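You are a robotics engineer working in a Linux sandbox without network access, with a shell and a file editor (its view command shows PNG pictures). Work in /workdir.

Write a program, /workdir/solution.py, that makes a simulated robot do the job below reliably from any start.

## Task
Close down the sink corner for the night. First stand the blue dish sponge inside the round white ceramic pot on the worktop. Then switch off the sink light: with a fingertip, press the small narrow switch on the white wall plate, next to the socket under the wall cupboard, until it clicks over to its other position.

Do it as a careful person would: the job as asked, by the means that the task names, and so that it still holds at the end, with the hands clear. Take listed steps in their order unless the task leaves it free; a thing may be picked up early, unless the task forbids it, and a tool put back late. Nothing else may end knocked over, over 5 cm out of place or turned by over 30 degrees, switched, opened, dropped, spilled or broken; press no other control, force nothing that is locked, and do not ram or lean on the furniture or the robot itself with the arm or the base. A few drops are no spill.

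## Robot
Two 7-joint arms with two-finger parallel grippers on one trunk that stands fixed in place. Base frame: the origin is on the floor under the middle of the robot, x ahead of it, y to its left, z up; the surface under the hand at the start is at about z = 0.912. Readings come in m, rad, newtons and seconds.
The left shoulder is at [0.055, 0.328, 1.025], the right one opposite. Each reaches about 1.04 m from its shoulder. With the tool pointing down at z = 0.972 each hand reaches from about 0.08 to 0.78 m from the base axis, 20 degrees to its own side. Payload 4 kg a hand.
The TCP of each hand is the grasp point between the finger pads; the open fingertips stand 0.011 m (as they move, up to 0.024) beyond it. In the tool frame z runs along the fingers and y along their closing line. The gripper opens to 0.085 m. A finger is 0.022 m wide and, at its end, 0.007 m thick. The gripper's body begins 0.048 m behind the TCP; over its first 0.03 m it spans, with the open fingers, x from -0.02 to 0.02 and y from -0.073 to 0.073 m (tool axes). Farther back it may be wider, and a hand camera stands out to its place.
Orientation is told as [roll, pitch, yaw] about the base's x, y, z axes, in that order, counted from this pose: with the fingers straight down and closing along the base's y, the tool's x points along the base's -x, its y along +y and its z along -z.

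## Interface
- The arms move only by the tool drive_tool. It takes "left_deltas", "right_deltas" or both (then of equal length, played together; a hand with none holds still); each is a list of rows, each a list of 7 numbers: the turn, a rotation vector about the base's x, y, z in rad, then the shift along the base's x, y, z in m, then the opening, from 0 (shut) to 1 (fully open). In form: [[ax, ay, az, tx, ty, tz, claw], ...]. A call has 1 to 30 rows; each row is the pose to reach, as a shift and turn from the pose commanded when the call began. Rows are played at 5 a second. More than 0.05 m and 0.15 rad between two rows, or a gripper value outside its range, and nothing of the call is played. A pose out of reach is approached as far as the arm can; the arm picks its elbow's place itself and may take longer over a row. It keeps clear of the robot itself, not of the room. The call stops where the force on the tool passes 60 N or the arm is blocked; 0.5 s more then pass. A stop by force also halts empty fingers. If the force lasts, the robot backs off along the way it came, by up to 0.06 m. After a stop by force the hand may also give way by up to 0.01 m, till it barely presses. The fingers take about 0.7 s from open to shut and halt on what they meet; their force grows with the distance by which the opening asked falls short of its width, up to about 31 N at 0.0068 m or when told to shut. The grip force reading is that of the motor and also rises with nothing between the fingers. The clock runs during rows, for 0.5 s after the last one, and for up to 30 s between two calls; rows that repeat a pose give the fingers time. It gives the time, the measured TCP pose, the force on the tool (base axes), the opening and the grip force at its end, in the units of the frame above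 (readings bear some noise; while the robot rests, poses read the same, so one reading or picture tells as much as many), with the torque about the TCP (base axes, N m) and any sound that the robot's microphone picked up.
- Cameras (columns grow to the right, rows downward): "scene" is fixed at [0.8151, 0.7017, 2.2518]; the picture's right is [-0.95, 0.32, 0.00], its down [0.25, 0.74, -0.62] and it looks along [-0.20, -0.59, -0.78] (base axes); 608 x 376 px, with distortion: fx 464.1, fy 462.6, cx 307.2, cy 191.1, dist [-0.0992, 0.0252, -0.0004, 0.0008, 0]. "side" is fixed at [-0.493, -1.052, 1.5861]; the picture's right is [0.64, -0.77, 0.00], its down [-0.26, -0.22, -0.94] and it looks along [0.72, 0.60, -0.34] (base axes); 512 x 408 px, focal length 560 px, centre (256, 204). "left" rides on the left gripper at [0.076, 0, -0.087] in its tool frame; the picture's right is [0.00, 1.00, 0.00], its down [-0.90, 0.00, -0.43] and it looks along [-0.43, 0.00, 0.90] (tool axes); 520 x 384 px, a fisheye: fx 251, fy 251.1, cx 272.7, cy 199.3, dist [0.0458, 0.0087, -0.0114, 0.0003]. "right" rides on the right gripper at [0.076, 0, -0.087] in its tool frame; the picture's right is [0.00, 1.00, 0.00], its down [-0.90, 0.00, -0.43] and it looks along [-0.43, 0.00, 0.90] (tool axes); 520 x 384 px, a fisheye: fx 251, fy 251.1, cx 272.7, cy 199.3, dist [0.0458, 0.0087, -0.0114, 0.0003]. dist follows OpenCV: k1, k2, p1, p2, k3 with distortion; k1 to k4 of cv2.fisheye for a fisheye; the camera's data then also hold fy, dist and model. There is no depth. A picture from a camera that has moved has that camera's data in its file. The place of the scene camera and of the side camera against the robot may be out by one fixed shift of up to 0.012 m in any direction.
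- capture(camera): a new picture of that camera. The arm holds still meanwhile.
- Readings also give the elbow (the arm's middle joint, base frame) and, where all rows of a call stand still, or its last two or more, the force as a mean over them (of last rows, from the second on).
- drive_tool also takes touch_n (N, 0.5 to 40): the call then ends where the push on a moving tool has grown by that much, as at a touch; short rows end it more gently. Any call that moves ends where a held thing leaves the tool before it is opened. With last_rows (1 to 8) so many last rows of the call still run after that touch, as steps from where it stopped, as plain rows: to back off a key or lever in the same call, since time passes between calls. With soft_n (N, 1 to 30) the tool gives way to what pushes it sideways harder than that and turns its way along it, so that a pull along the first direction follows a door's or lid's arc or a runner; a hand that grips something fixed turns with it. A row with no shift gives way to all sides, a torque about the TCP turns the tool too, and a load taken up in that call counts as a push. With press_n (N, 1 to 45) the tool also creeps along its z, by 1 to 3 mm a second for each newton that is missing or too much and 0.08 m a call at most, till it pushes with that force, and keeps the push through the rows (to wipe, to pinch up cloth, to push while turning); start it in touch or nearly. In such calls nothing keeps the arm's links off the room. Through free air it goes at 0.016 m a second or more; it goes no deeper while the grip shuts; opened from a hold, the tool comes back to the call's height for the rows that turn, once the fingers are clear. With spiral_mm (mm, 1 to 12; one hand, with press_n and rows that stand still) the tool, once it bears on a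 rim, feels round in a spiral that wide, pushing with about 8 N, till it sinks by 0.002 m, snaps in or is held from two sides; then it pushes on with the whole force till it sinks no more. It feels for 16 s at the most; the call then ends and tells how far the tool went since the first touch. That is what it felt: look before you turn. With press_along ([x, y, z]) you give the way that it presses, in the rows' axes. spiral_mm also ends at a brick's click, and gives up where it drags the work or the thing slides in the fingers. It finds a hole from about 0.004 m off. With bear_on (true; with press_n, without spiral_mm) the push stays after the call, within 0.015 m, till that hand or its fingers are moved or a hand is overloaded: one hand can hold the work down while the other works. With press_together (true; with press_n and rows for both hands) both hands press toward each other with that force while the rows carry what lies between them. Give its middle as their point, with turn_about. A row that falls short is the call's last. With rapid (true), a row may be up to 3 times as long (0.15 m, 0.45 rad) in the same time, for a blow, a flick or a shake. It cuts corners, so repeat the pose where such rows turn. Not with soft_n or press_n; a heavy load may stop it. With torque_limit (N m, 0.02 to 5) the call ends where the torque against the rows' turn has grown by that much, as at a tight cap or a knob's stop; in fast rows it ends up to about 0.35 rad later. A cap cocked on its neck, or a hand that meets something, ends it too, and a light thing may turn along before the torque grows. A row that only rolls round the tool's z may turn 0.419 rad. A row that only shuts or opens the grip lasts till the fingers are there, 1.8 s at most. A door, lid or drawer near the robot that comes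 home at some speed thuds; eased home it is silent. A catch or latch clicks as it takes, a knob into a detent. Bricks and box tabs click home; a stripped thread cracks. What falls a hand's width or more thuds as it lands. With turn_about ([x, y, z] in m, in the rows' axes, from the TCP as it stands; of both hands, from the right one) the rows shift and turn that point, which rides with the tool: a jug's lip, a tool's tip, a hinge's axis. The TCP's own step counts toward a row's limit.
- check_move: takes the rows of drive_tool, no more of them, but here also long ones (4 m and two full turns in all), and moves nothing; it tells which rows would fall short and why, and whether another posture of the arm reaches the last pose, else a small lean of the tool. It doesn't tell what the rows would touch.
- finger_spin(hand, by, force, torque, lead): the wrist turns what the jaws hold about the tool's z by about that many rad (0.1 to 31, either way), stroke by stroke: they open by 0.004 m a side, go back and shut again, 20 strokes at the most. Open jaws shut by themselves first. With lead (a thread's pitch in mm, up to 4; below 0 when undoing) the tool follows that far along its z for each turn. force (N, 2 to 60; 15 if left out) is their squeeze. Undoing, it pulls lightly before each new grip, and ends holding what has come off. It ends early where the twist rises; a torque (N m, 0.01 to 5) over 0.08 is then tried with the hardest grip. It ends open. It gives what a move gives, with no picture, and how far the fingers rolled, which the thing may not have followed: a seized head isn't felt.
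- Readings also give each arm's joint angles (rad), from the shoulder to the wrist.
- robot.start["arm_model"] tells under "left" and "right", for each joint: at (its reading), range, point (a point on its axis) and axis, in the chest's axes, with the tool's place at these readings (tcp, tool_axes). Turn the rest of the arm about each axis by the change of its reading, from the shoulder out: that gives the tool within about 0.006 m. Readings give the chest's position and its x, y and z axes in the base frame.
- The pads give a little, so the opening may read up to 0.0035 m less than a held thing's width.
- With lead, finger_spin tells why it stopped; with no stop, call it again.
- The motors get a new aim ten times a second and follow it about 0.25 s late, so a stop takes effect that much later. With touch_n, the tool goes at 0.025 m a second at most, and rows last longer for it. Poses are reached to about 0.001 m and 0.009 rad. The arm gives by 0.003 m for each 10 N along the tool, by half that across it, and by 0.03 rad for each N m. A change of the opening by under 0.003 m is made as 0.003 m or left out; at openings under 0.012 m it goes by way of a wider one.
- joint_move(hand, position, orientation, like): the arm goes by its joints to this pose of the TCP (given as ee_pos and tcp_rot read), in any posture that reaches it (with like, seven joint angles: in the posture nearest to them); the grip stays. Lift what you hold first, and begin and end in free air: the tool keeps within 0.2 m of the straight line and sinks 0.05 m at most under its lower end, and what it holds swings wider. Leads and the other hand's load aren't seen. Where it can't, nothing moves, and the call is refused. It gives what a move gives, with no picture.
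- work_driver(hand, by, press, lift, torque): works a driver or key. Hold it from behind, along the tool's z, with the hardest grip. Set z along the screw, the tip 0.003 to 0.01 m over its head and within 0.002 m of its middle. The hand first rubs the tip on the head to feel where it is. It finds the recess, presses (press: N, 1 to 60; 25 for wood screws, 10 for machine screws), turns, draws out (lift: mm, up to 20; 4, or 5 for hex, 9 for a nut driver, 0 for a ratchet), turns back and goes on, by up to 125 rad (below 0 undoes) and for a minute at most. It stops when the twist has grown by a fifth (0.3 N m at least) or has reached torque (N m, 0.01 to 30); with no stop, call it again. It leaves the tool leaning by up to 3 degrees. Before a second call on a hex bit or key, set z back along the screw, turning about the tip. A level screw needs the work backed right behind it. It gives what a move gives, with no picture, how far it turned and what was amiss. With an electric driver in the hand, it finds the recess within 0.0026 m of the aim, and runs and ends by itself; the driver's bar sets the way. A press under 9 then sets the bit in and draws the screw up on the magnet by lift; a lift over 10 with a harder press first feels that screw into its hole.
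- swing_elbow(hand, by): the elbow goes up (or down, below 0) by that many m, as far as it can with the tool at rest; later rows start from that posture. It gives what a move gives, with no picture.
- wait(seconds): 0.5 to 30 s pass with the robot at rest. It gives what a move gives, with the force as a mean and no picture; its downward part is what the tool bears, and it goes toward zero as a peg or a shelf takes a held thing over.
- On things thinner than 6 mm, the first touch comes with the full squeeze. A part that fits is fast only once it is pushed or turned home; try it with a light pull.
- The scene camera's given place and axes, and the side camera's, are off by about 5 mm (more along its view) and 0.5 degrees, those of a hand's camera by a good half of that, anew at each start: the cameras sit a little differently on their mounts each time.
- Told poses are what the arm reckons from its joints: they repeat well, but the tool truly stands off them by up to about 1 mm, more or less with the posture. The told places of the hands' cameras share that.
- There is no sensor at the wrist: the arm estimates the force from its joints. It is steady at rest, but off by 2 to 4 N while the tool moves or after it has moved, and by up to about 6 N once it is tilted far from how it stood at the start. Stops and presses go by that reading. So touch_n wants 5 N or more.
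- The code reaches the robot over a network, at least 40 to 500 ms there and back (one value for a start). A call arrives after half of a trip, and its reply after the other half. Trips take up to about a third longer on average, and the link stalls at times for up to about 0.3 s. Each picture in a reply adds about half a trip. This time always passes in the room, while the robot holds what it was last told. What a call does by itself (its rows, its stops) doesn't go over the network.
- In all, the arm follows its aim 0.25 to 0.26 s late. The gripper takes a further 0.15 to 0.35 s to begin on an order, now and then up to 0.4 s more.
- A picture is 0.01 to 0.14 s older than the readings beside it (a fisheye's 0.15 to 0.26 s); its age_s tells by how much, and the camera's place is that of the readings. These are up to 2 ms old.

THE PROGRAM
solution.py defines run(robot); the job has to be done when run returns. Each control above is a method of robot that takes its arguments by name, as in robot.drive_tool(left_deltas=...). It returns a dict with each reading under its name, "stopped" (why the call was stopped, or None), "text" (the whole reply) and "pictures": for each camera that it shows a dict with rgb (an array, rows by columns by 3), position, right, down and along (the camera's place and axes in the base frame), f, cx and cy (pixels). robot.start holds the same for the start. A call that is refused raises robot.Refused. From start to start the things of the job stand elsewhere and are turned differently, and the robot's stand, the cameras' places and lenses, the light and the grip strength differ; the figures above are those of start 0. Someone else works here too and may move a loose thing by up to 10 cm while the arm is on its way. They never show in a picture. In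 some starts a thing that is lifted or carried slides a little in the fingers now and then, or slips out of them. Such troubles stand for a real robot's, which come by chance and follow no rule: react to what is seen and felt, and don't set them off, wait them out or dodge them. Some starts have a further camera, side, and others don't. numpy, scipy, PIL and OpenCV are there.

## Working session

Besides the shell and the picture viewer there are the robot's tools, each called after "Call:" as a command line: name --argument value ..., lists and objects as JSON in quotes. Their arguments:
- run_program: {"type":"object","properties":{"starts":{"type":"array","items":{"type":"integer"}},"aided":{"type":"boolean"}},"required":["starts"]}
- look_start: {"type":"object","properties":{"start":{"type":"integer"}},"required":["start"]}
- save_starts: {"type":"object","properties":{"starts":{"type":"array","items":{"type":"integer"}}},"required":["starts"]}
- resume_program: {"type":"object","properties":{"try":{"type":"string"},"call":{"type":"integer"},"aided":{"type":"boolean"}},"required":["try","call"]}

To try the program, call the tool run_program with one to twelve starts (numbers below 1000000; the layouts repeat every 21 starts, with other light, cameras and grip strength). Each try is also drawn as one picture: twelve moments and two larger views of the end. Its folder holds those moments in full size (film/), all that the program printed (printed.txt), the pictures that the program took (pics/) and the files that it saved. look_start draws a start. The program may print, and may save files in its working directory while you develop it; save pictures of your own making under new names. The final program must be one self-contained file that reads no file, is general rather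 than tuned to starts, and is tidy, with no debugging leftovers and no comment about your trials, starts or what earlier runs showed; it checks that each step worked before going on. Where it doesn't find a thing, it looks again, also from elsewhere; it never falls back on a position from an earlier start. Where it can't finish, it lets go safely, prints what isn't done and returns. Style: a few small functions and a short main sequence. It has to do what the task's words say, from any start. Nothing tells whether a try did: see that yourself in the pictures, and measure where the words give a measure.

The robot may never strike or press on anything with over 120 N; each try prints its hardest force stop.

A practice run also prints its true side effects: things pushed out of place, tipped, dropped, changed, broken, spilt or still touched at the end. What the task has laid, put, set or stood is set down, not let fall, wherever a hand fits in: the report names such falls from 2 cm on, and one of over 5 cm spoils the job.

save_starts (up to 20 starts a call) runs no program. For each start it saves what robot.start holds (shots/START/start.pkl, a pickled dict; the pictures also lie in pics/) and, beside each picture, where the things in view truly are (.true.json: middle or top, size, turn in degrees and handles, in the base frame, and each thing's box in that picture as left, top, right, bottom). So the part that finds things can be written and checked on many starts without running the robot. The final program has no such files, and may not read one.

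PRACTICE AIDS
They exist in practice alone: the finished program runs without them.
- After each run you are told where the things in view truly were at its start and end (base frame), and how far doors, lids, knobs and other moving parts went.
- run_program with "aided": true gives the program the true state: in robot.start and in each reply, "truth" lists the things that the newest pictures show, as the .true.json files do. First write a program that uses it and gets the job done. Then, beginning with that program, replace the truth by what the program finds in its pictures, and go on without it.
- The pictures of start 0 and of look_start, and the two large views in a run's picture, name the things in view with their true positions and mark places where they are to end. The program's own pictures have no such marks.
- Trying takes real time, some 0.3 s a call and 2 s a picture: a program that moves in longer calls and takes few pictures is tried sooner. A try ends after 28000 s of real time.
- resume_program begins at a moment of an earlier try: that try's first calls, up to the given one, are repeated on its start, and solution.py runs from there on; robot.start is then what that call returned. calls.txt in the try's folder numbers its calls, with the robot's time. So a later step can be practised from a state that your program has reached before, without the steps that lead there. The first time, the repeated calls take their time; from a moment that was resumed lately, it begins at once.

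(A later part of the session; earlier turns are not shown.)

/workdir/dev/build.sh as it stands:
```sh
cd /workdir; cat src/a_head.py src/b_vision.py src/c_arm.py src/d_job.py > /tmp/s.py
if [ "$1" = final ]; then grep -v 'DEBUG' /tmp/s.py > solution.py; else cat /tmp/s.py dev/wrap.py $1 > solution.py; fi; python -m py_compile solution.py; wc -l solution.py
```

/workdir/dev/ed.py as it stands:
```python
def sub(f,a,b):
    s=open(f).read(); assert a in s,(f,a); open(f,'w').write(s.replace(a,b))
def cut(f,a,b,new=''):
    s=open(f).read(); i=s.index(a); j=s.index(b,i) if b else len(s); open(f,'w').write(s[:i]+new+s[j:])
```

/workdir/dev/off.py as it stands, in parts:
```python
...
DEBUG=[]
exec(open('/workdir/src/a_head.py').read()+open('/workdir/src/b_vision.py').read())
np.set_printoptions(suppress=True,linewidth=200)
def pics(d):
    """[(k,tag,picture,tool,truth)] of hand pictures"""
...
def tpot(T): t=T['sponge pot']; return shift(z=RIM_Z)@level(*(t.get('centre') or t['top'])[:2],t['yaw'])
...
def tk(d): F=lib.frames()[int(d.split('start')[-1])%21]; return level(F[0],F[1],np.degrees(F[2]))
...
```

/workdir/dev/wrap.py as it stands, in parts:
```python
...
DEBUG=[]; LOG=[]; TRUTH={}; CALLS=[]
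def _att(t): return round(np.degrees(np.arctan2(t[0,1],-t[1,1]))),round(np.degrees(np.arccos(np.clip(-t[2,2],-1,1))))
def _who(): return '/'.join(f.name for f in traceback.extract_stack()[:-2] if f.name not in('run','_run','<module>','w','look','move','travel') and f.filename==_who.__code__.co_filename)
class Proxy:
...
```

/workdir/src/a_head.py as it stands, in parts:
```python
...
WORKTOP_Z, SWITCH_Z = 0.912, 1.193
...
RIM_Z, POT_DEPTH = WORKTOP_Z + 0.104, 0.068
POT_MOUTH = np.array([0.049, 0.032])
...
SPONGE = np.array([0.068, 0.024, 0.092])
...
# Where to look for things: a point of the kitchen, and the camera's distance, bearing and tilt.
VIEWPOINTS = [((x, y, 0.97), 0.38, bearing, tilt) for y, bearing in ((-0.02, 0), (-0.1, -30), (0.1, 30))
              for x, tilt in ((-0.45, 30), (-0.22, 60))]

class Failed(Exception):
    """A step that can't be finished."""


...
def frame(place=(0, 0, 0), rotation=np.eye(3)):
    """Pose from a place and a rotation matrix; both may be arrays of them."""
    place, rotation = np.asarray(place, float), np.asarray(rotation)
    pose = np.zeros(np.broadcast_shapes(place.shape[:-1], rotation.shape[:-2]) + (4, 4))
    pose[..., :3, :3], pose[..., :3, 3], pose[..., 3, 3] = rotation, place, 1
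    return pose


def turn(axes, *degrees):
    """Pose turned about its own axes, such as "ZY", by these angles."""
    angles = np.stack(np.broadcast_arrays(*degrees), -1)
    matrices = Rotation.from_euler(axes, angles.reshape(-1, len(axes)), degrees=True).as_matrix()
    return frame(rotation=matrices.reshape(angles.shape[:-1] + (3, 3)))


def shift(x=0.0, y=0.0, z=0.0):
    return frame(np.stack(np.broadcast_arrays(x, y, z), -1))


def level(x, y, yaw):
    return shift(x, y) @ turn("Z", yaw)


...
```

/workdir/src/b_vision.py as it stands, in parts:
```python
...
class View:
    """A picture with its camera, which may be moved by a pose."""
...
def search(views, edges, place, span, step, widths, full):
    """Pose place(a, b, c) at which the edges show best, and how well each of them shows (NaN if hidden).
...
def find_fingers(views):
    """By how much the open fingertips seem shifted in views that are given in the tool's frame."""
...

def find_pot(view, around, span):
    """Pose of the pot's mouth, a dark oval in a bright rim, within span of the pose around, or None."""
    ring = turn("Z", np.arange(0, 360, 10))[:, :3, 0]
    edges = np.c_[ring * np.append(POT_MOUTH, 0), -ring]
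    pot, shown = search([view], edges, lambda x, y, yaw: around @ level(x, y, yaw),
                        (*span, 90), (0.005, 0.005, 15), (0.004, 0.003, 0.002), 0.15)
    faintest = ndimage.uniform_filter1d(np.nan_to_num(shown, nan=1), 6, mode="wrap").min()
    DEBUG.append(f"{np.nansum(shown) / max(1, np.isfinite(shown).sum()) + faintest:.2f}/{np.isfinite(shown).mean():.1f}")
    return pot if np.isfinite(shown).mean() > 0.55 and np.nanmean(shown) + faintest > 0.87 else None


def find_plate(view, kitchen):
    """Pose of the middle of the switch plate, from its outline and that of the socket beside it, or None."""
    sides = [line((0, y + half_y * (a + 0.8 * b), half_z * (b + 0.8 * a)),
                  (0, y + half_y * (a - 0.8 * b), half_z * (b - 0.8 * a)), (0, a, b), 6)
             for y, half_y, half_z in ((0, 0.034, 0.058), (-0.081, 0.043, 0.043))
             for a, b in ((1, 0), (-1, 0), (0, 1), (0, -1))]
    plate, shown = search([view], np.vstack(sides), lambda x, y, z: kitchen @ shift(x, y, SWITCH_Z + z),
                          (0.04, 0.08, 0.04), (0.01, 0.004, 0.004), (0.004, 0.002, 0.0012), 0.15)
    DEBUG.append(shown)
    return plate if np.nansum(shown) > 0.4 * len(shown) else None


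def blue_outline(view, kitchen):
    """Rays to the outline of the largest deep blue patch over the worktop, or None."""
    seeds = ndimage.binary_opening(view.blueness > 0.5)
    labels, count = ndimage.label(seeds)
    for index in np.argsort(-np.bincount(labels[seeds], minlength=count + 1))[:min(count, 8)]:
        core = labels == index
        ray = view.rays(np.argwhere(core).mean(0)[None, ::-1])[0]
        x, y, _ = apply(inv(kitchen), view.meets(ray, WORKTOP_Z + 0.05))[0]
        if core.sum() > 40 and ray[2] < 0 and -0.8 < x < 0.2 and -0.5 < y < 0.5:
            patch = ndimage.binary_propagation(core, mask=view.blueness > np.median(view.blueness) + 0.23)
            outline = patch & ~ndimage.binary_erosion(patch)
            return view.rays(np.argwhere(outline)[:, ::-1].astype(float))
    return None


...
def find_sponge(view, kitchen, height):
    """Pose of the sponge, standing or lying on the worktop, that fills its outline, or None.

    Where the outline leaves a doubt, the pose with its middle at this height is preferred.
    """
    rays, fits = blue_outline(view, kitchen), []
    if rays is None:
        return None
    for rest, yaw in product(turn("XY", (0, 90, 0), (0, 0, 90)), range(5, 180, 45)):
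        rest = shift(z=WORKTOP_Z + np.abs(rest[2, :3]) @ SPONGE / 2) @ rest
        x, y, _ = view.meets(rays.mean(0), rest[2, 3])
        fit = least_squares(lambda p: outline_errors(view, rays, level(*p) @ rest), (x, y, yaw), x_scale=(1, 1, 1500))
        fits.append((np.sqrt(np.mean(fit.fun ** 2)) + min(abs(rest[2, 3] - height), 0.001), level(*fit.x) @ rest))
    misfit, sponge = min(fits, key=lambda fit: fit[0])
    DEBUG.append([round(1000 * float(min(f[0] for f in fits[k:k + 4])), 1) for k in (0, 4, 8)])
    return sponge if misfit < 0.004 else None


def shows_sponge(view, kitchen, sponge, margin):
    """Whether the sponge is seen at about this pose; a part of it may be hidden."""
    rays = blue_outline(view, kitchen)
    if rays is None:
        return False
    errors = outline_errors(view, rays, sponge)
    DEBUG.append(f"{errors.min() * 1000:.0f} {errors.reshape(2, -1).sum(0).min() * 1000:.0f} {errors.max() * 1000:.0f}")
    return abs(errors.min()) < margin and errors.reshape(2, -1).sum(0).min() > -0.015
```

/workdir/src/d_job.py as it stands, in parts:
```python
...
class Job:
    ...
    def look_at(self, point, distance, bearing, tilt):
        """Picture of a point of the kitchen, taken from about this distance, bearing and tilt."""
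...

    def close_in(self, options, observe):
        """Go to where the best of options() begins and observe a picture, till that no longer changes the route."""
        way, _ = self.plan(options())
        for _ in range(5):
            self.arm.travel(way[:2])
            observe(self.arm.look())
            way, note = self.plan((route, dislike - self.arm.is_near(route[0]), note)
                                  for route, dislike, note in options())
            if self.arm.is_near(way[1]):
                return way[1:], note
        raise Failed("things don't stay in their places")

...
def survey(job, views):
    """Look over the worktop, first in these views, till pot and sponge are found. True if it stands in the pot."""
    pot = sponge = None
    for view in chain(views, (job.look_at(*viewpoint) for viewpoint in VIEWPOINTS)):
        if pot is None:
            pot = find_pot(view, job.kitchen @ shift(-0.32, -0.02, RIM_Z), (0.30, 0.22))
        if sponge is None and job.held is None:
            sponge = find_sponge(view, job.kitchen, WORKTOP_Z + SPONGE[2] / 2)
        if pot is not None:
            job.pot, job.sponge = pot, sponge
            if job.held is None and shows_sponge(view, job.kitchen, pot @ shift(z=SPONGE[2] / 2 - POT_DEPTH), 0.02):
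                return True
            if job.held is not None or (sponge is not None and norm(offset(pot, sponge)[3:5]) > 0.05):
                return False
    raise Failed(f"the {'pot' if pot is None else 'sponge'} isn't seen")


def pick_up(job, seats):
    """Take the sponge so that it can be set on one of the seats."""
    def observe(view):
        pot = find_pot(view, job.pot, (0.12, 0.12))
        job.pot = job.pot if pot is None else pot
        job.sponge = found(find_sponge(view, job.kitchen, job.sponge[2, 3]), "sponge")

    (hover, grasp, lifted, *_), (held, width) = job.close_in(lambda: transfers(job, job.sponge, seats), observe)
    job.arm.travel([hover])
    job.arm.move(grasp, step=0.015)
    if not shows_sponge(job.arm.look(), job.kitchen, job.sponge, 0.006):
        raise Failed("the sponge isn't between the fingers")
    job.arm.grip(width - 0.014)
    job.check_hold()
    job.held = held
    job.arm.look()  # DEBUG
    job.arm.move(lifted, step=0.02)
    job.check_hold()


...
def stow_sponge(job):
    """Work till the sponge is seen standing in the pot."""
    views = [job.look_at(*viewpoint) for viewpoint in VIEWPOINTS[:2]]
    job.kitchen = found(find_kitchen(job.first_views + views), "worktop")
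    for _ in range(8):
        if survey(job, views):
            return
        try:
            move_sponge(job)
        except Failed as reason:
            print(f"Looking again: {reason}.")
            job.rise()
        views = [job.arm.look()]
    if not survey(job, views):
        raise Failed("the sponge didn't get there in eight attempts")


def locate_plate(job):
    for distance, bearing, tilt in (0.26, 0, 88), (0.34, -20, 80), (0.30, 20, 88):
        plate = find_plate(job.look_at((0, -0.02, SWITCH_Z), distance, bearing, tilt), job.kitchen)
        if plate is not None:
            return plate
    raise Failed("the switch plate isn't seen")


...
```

View /workdir/dev/log.png

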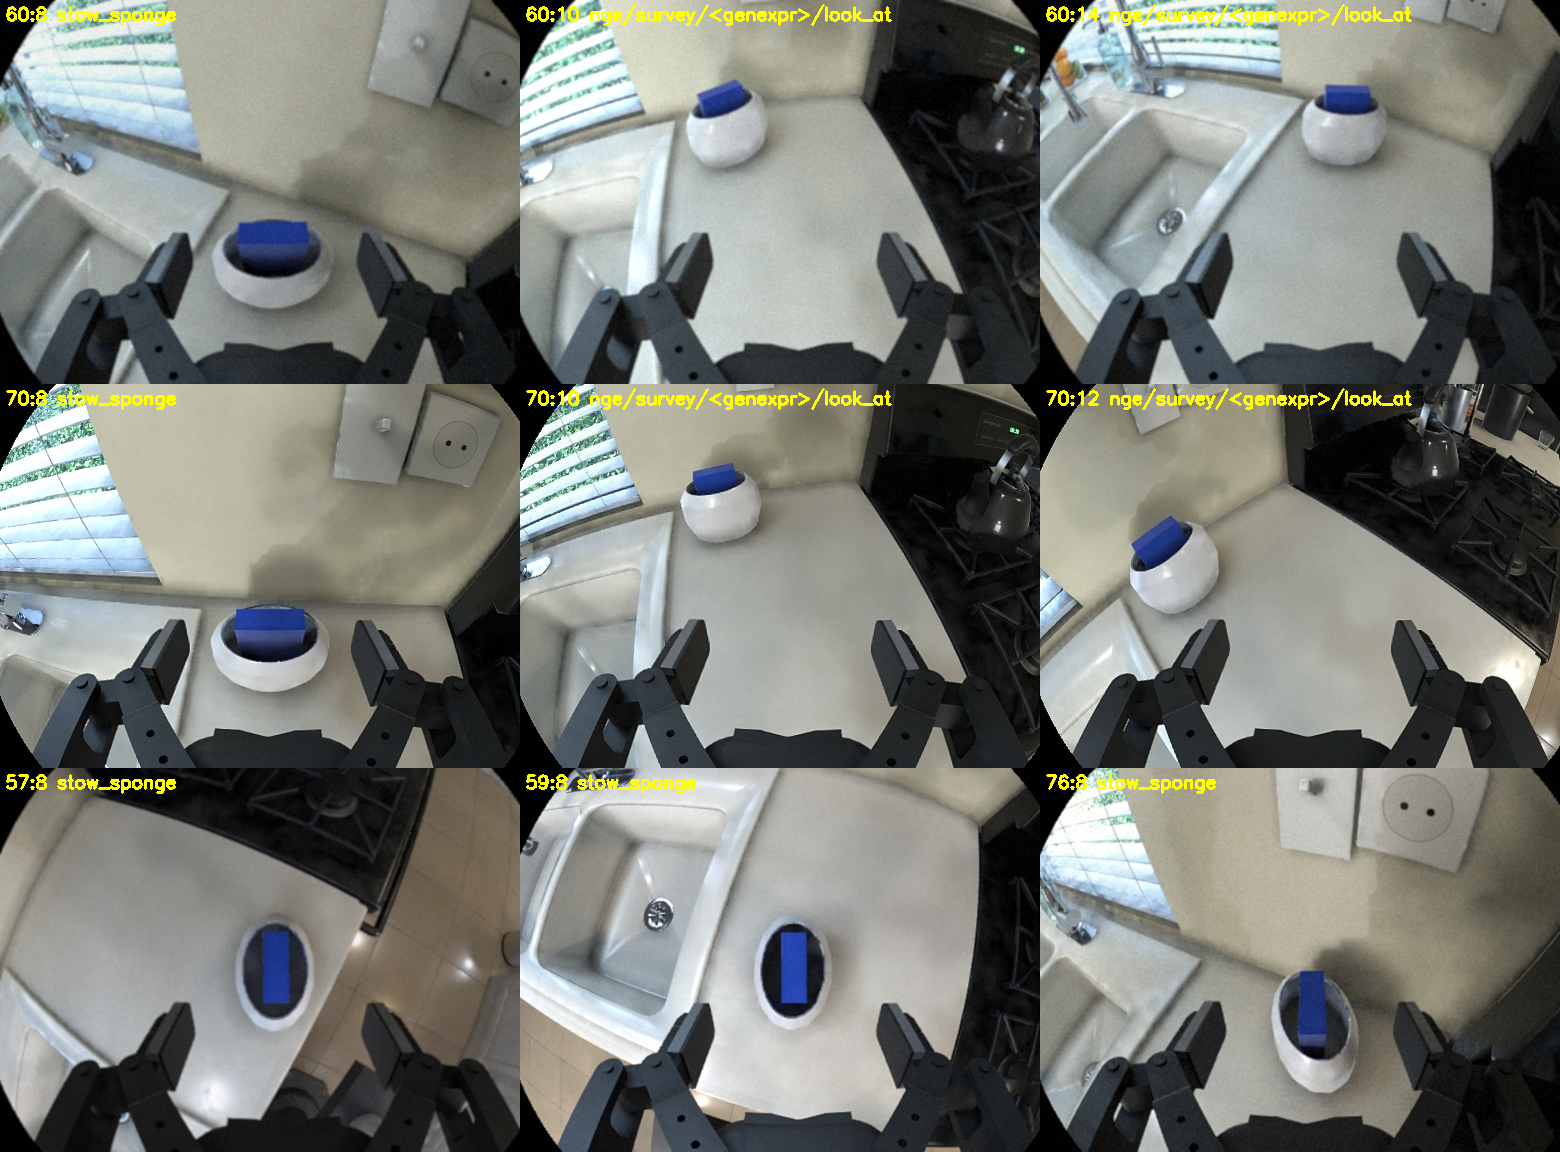

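```bash
cd /workdir/dev && python - <<'E'
from ed import *
f='/workdir/src/b_vision.py'
cut(f,'def find_pot','def find_plate','''def find_pot(view, kitchen, last):
    """Pose of the pot's mouth, a dark oval in a bright rim, at its last pose or anywhere on the worktop, or None."""
    ring = turn("Z", np.arange(0, 360, 10))[:, :3, 0]
    edges = np.c_[ring * np.append(POT_MOUTH, 0), -ring]
    for around, span in (last, (0.005, 0.005, 0)), (kitchen @ shift(-0.32, -0.02, RIM_Z), (0.30, 0.22, 90)):
        if around is not None:
            pot, shown = search([view], edges, lambda x, y, yaw: around @ level(x, y, yaw),
                                span, (0.005, 0.005, 15), (0.004, 0.003, 0.002), 0.15)
            faintest = ndimage.uniform_filter1d(np.nan_to_num(shown, nan=1), 6, mode="wrap").min()
            DEBUG.append(f"{np.nansum(shown) / max(1, np.isfinite(shown).sum()) + faintest:.2f}/{np.isfinite(shown).mean():.1f}{'L' if around is last else ''}")
            if np.nansum(shown) > len(shown) / 3 and np.nanmean(shown) + faintest > 0.87:
                return pot
    return None


''')
sub(f,'''def blue_outline(view, kitchen):
    """Rays to the outline of the largest deep blue patch over the worktop, or None."""''','''def blue_outline(view, kitchen, palest):
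    """Rays to the outline of the largest deep blue patch over the worktop, with its paler parts, or None."""''')
sub(f,'np.median(view.blueness) + 0.23','np.median(view.blueness) + palest')
sub(f,'''    rays, fits = blue_outline(view, kitchen), []
    if rays is None:
        return None
    for rest, yaw in product(turn(''','''    outlines, fits = [blue_outline(view, kitchen, palest) for palest in (0.22, 0.32)], []
    if outlines[0] is None:
        return None
    for rays, rest, yaw in product(outlines, turn(''')
sub(f,'    rays = blue_outline(view, kitchen)\n','    rays = blue_outline(view, kitchen, 0.5)\n')
f='/workdir/src/d_job.py'
sub(f,'find_pot(view, job.kitchen @ shift(-0.32, -0.02, RIM_Z), (0.30, 0.22))','find_pot(view, job.kitchen, job.pot)')
sub(f,'find_pot(view, job.pot, (0.12, 0.12))','find_pot(view, job.kitchen, job.pot)')
sub(f,'job.sponge, 0.006)','job.sponge, 0.01)')
sub(f,'chain(views, (job.look_at(*viewpoint) for viewpoint in VIEWPOINTS))','chain(views, job.look_from(VIEWPOINTS))')
sub(f,'''    def close_in''','''    def look_from(self, viewpoints):
        """Pictures from those of the viewpoints that the arm gets to, taken as they are asked for."""
        for viewpoint in viewpoints:
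            with suppress(Failed):
                yield self.look_at(*viewpoint)

    def close_in''')
sub(f,'[job.look_at(*viewpoint) for viewpoint in VIEWPOINTS[:2]]','list(job.look_from(VIEWPOINTS[:2]))')
cut(f,'    for distance, bearing, tilt in (0.26','        if plate is not None','''    for view in job.look_from(SWITCH_VIEWPOINTS):
        plate = find_plate(view, job.kitchen)
''')
f='/workdir/src/a_head.py'
cut(f,'VIEWPOINTS = ','\n\nclass Failed','''VIEWPOINTS = [((-0.45, -0.02, 0.97), 0.38, 0, 30), ((-0.22, -0.02, 0.97), 0.38, 0, 60),
              ((-0.09, 0.05, 1.07), 0.30, 10, 72), ((-0.09, -0.08, 1.07), 0.30, -10, 72),
              ((-0.30, -0.12, 0.97), 0.38, -35, 50), ((-0.50, -0.12, 0.97), 0.38, -35, 25),
              ((-0.50, 0.12, 0.97), 0.38, 35, 25), ((-0.30, 0.12, 0.97), 0.38, 35, 50)]
SWITCH_VIEWPOINTS = [((0, -0.02, SWITCH_Z), *camera) for camera in ((0.26, 0, 88), (0.34, -20, 80), (0.30, 20, 88))]
''')
sub('wrap.py',"'look','move','travel')","'look','move','travel','stow_sponge','move_sponge','look_from','switch_off')")
E
cat > t9.py <<'E'
from off import *
for d in sorted(glob.glob('/workdir/runs/00[89]_*')):
    P,st=pics(d); c=find_fingers([View(p,inv(t)) for k,tag,p,t,T in P[:3]]); out=d[-2:]
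    for k,tag,p,t,T in P:
        if tag in('','stow_sponge') or 'genexpr' in tag:
            v=View(p,frame(-t[:3,:3]@c)); tp=tpot(T); pot=find_pot(v,tk(d),tp); out+=' | '+DEBUG[-1]
            if pot is not None: out+=f' {((pot-tp)[:2,3]*1000).round().astype(int)} {shows_sponge(v,tk(d),pot@shift(z=SPONGE[2]/2-POT_DEPTH),0.02)} {DEBUG[-1]}'
    print(out)
E
python t9.py
```

```text
42 | 1.79/0.8L [0 7] False -13 -16 15
43 | 1.81/0.9L [0 2] True -3 -3 15
44 | 1.85/1.0L [2 2] True -3 -4 2
45 | 1.80/1.0L [-1  0] True -4 -3 3
46 | 1.89/0.6L [-5  0] True -5 -1 31
47 | 1.90/0.8L [-4  3] True -10 -8 21
48 | 1.89/0.9L [-1  1] True -7 -7 10
51 | 1.81/0.9L [-1  2] True -3 -2 19
52 | 1.82/0.9L [2 0] True -6 -8 8
53 | 1.70/0.9L [0 4] True -4 -5 9
54
56 | 1.62/0.8L [-7  2] True -6 -9 12
57 | 1.91/1.0L [ 1 -1] True -2 -3 1 | 1.80/0.9L [ 0 -1] True -3 -1 8
58 | 1.81/0.9L [0 1] True -3 -4 9
59 | 1.83/0.9L [0 0] True -3 -4 1 | 2.00/0.7L [1 0] True -3 1 29
60 | 1.70/0.7L [-4  2] True -7 1 17 | 1.62/0.5L [3 5] True -0 7 50 | 1.25/0.6L [1 5] True -2 4 54 | 1.62/0.6L [5 2] True -3 1 48 | 1.74/0.6L [1 7] True -5 4 47 | 1.26/0.5L [-1  2] True 3 9 50 | 1.47/0.6L [-1  4] True -2 4 51
61 | 1.91/0.9L [0 0] True -2 -4 1
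62 | 1.98/0.7L [-3  1] True -6 -0 29
64 | 1.27/0.9L [1 1] True -2 -3 16
70 | 1.72/0.5L [-7 -2] True -8 1 14 | 0.54/1.0 | 1.87/0.4L [-3  1] True -1 -2 53 | 1.69/0.4L [-3  1] True -3 2 48 | 1.92/0.4L [1 3] True -3 -3 45 | 0.54/1.0 | 1.69/0.4L [-6 -1] True -1 1 52
71 | 1.88/0.9L [ 1 -1] True -3 -2 2
73 | 1.99/0.9L [0 1] True -4 -1 5
75 | 1.62/0.8L [-8  1] True -5 0 32
76 | 1.68/0.8L [-8 -1] True -13 -8 28 | 0.35/1.0 | 1.60/0.7L [-3  1] True -1 24 59
```

```bash
cd /workdir && sed -i 's/sum(0).min() > -0.015/sum(0).min() > -margin/' src/b_vision.py && bash dev/build.sh
```

```text
738 solution.py
```

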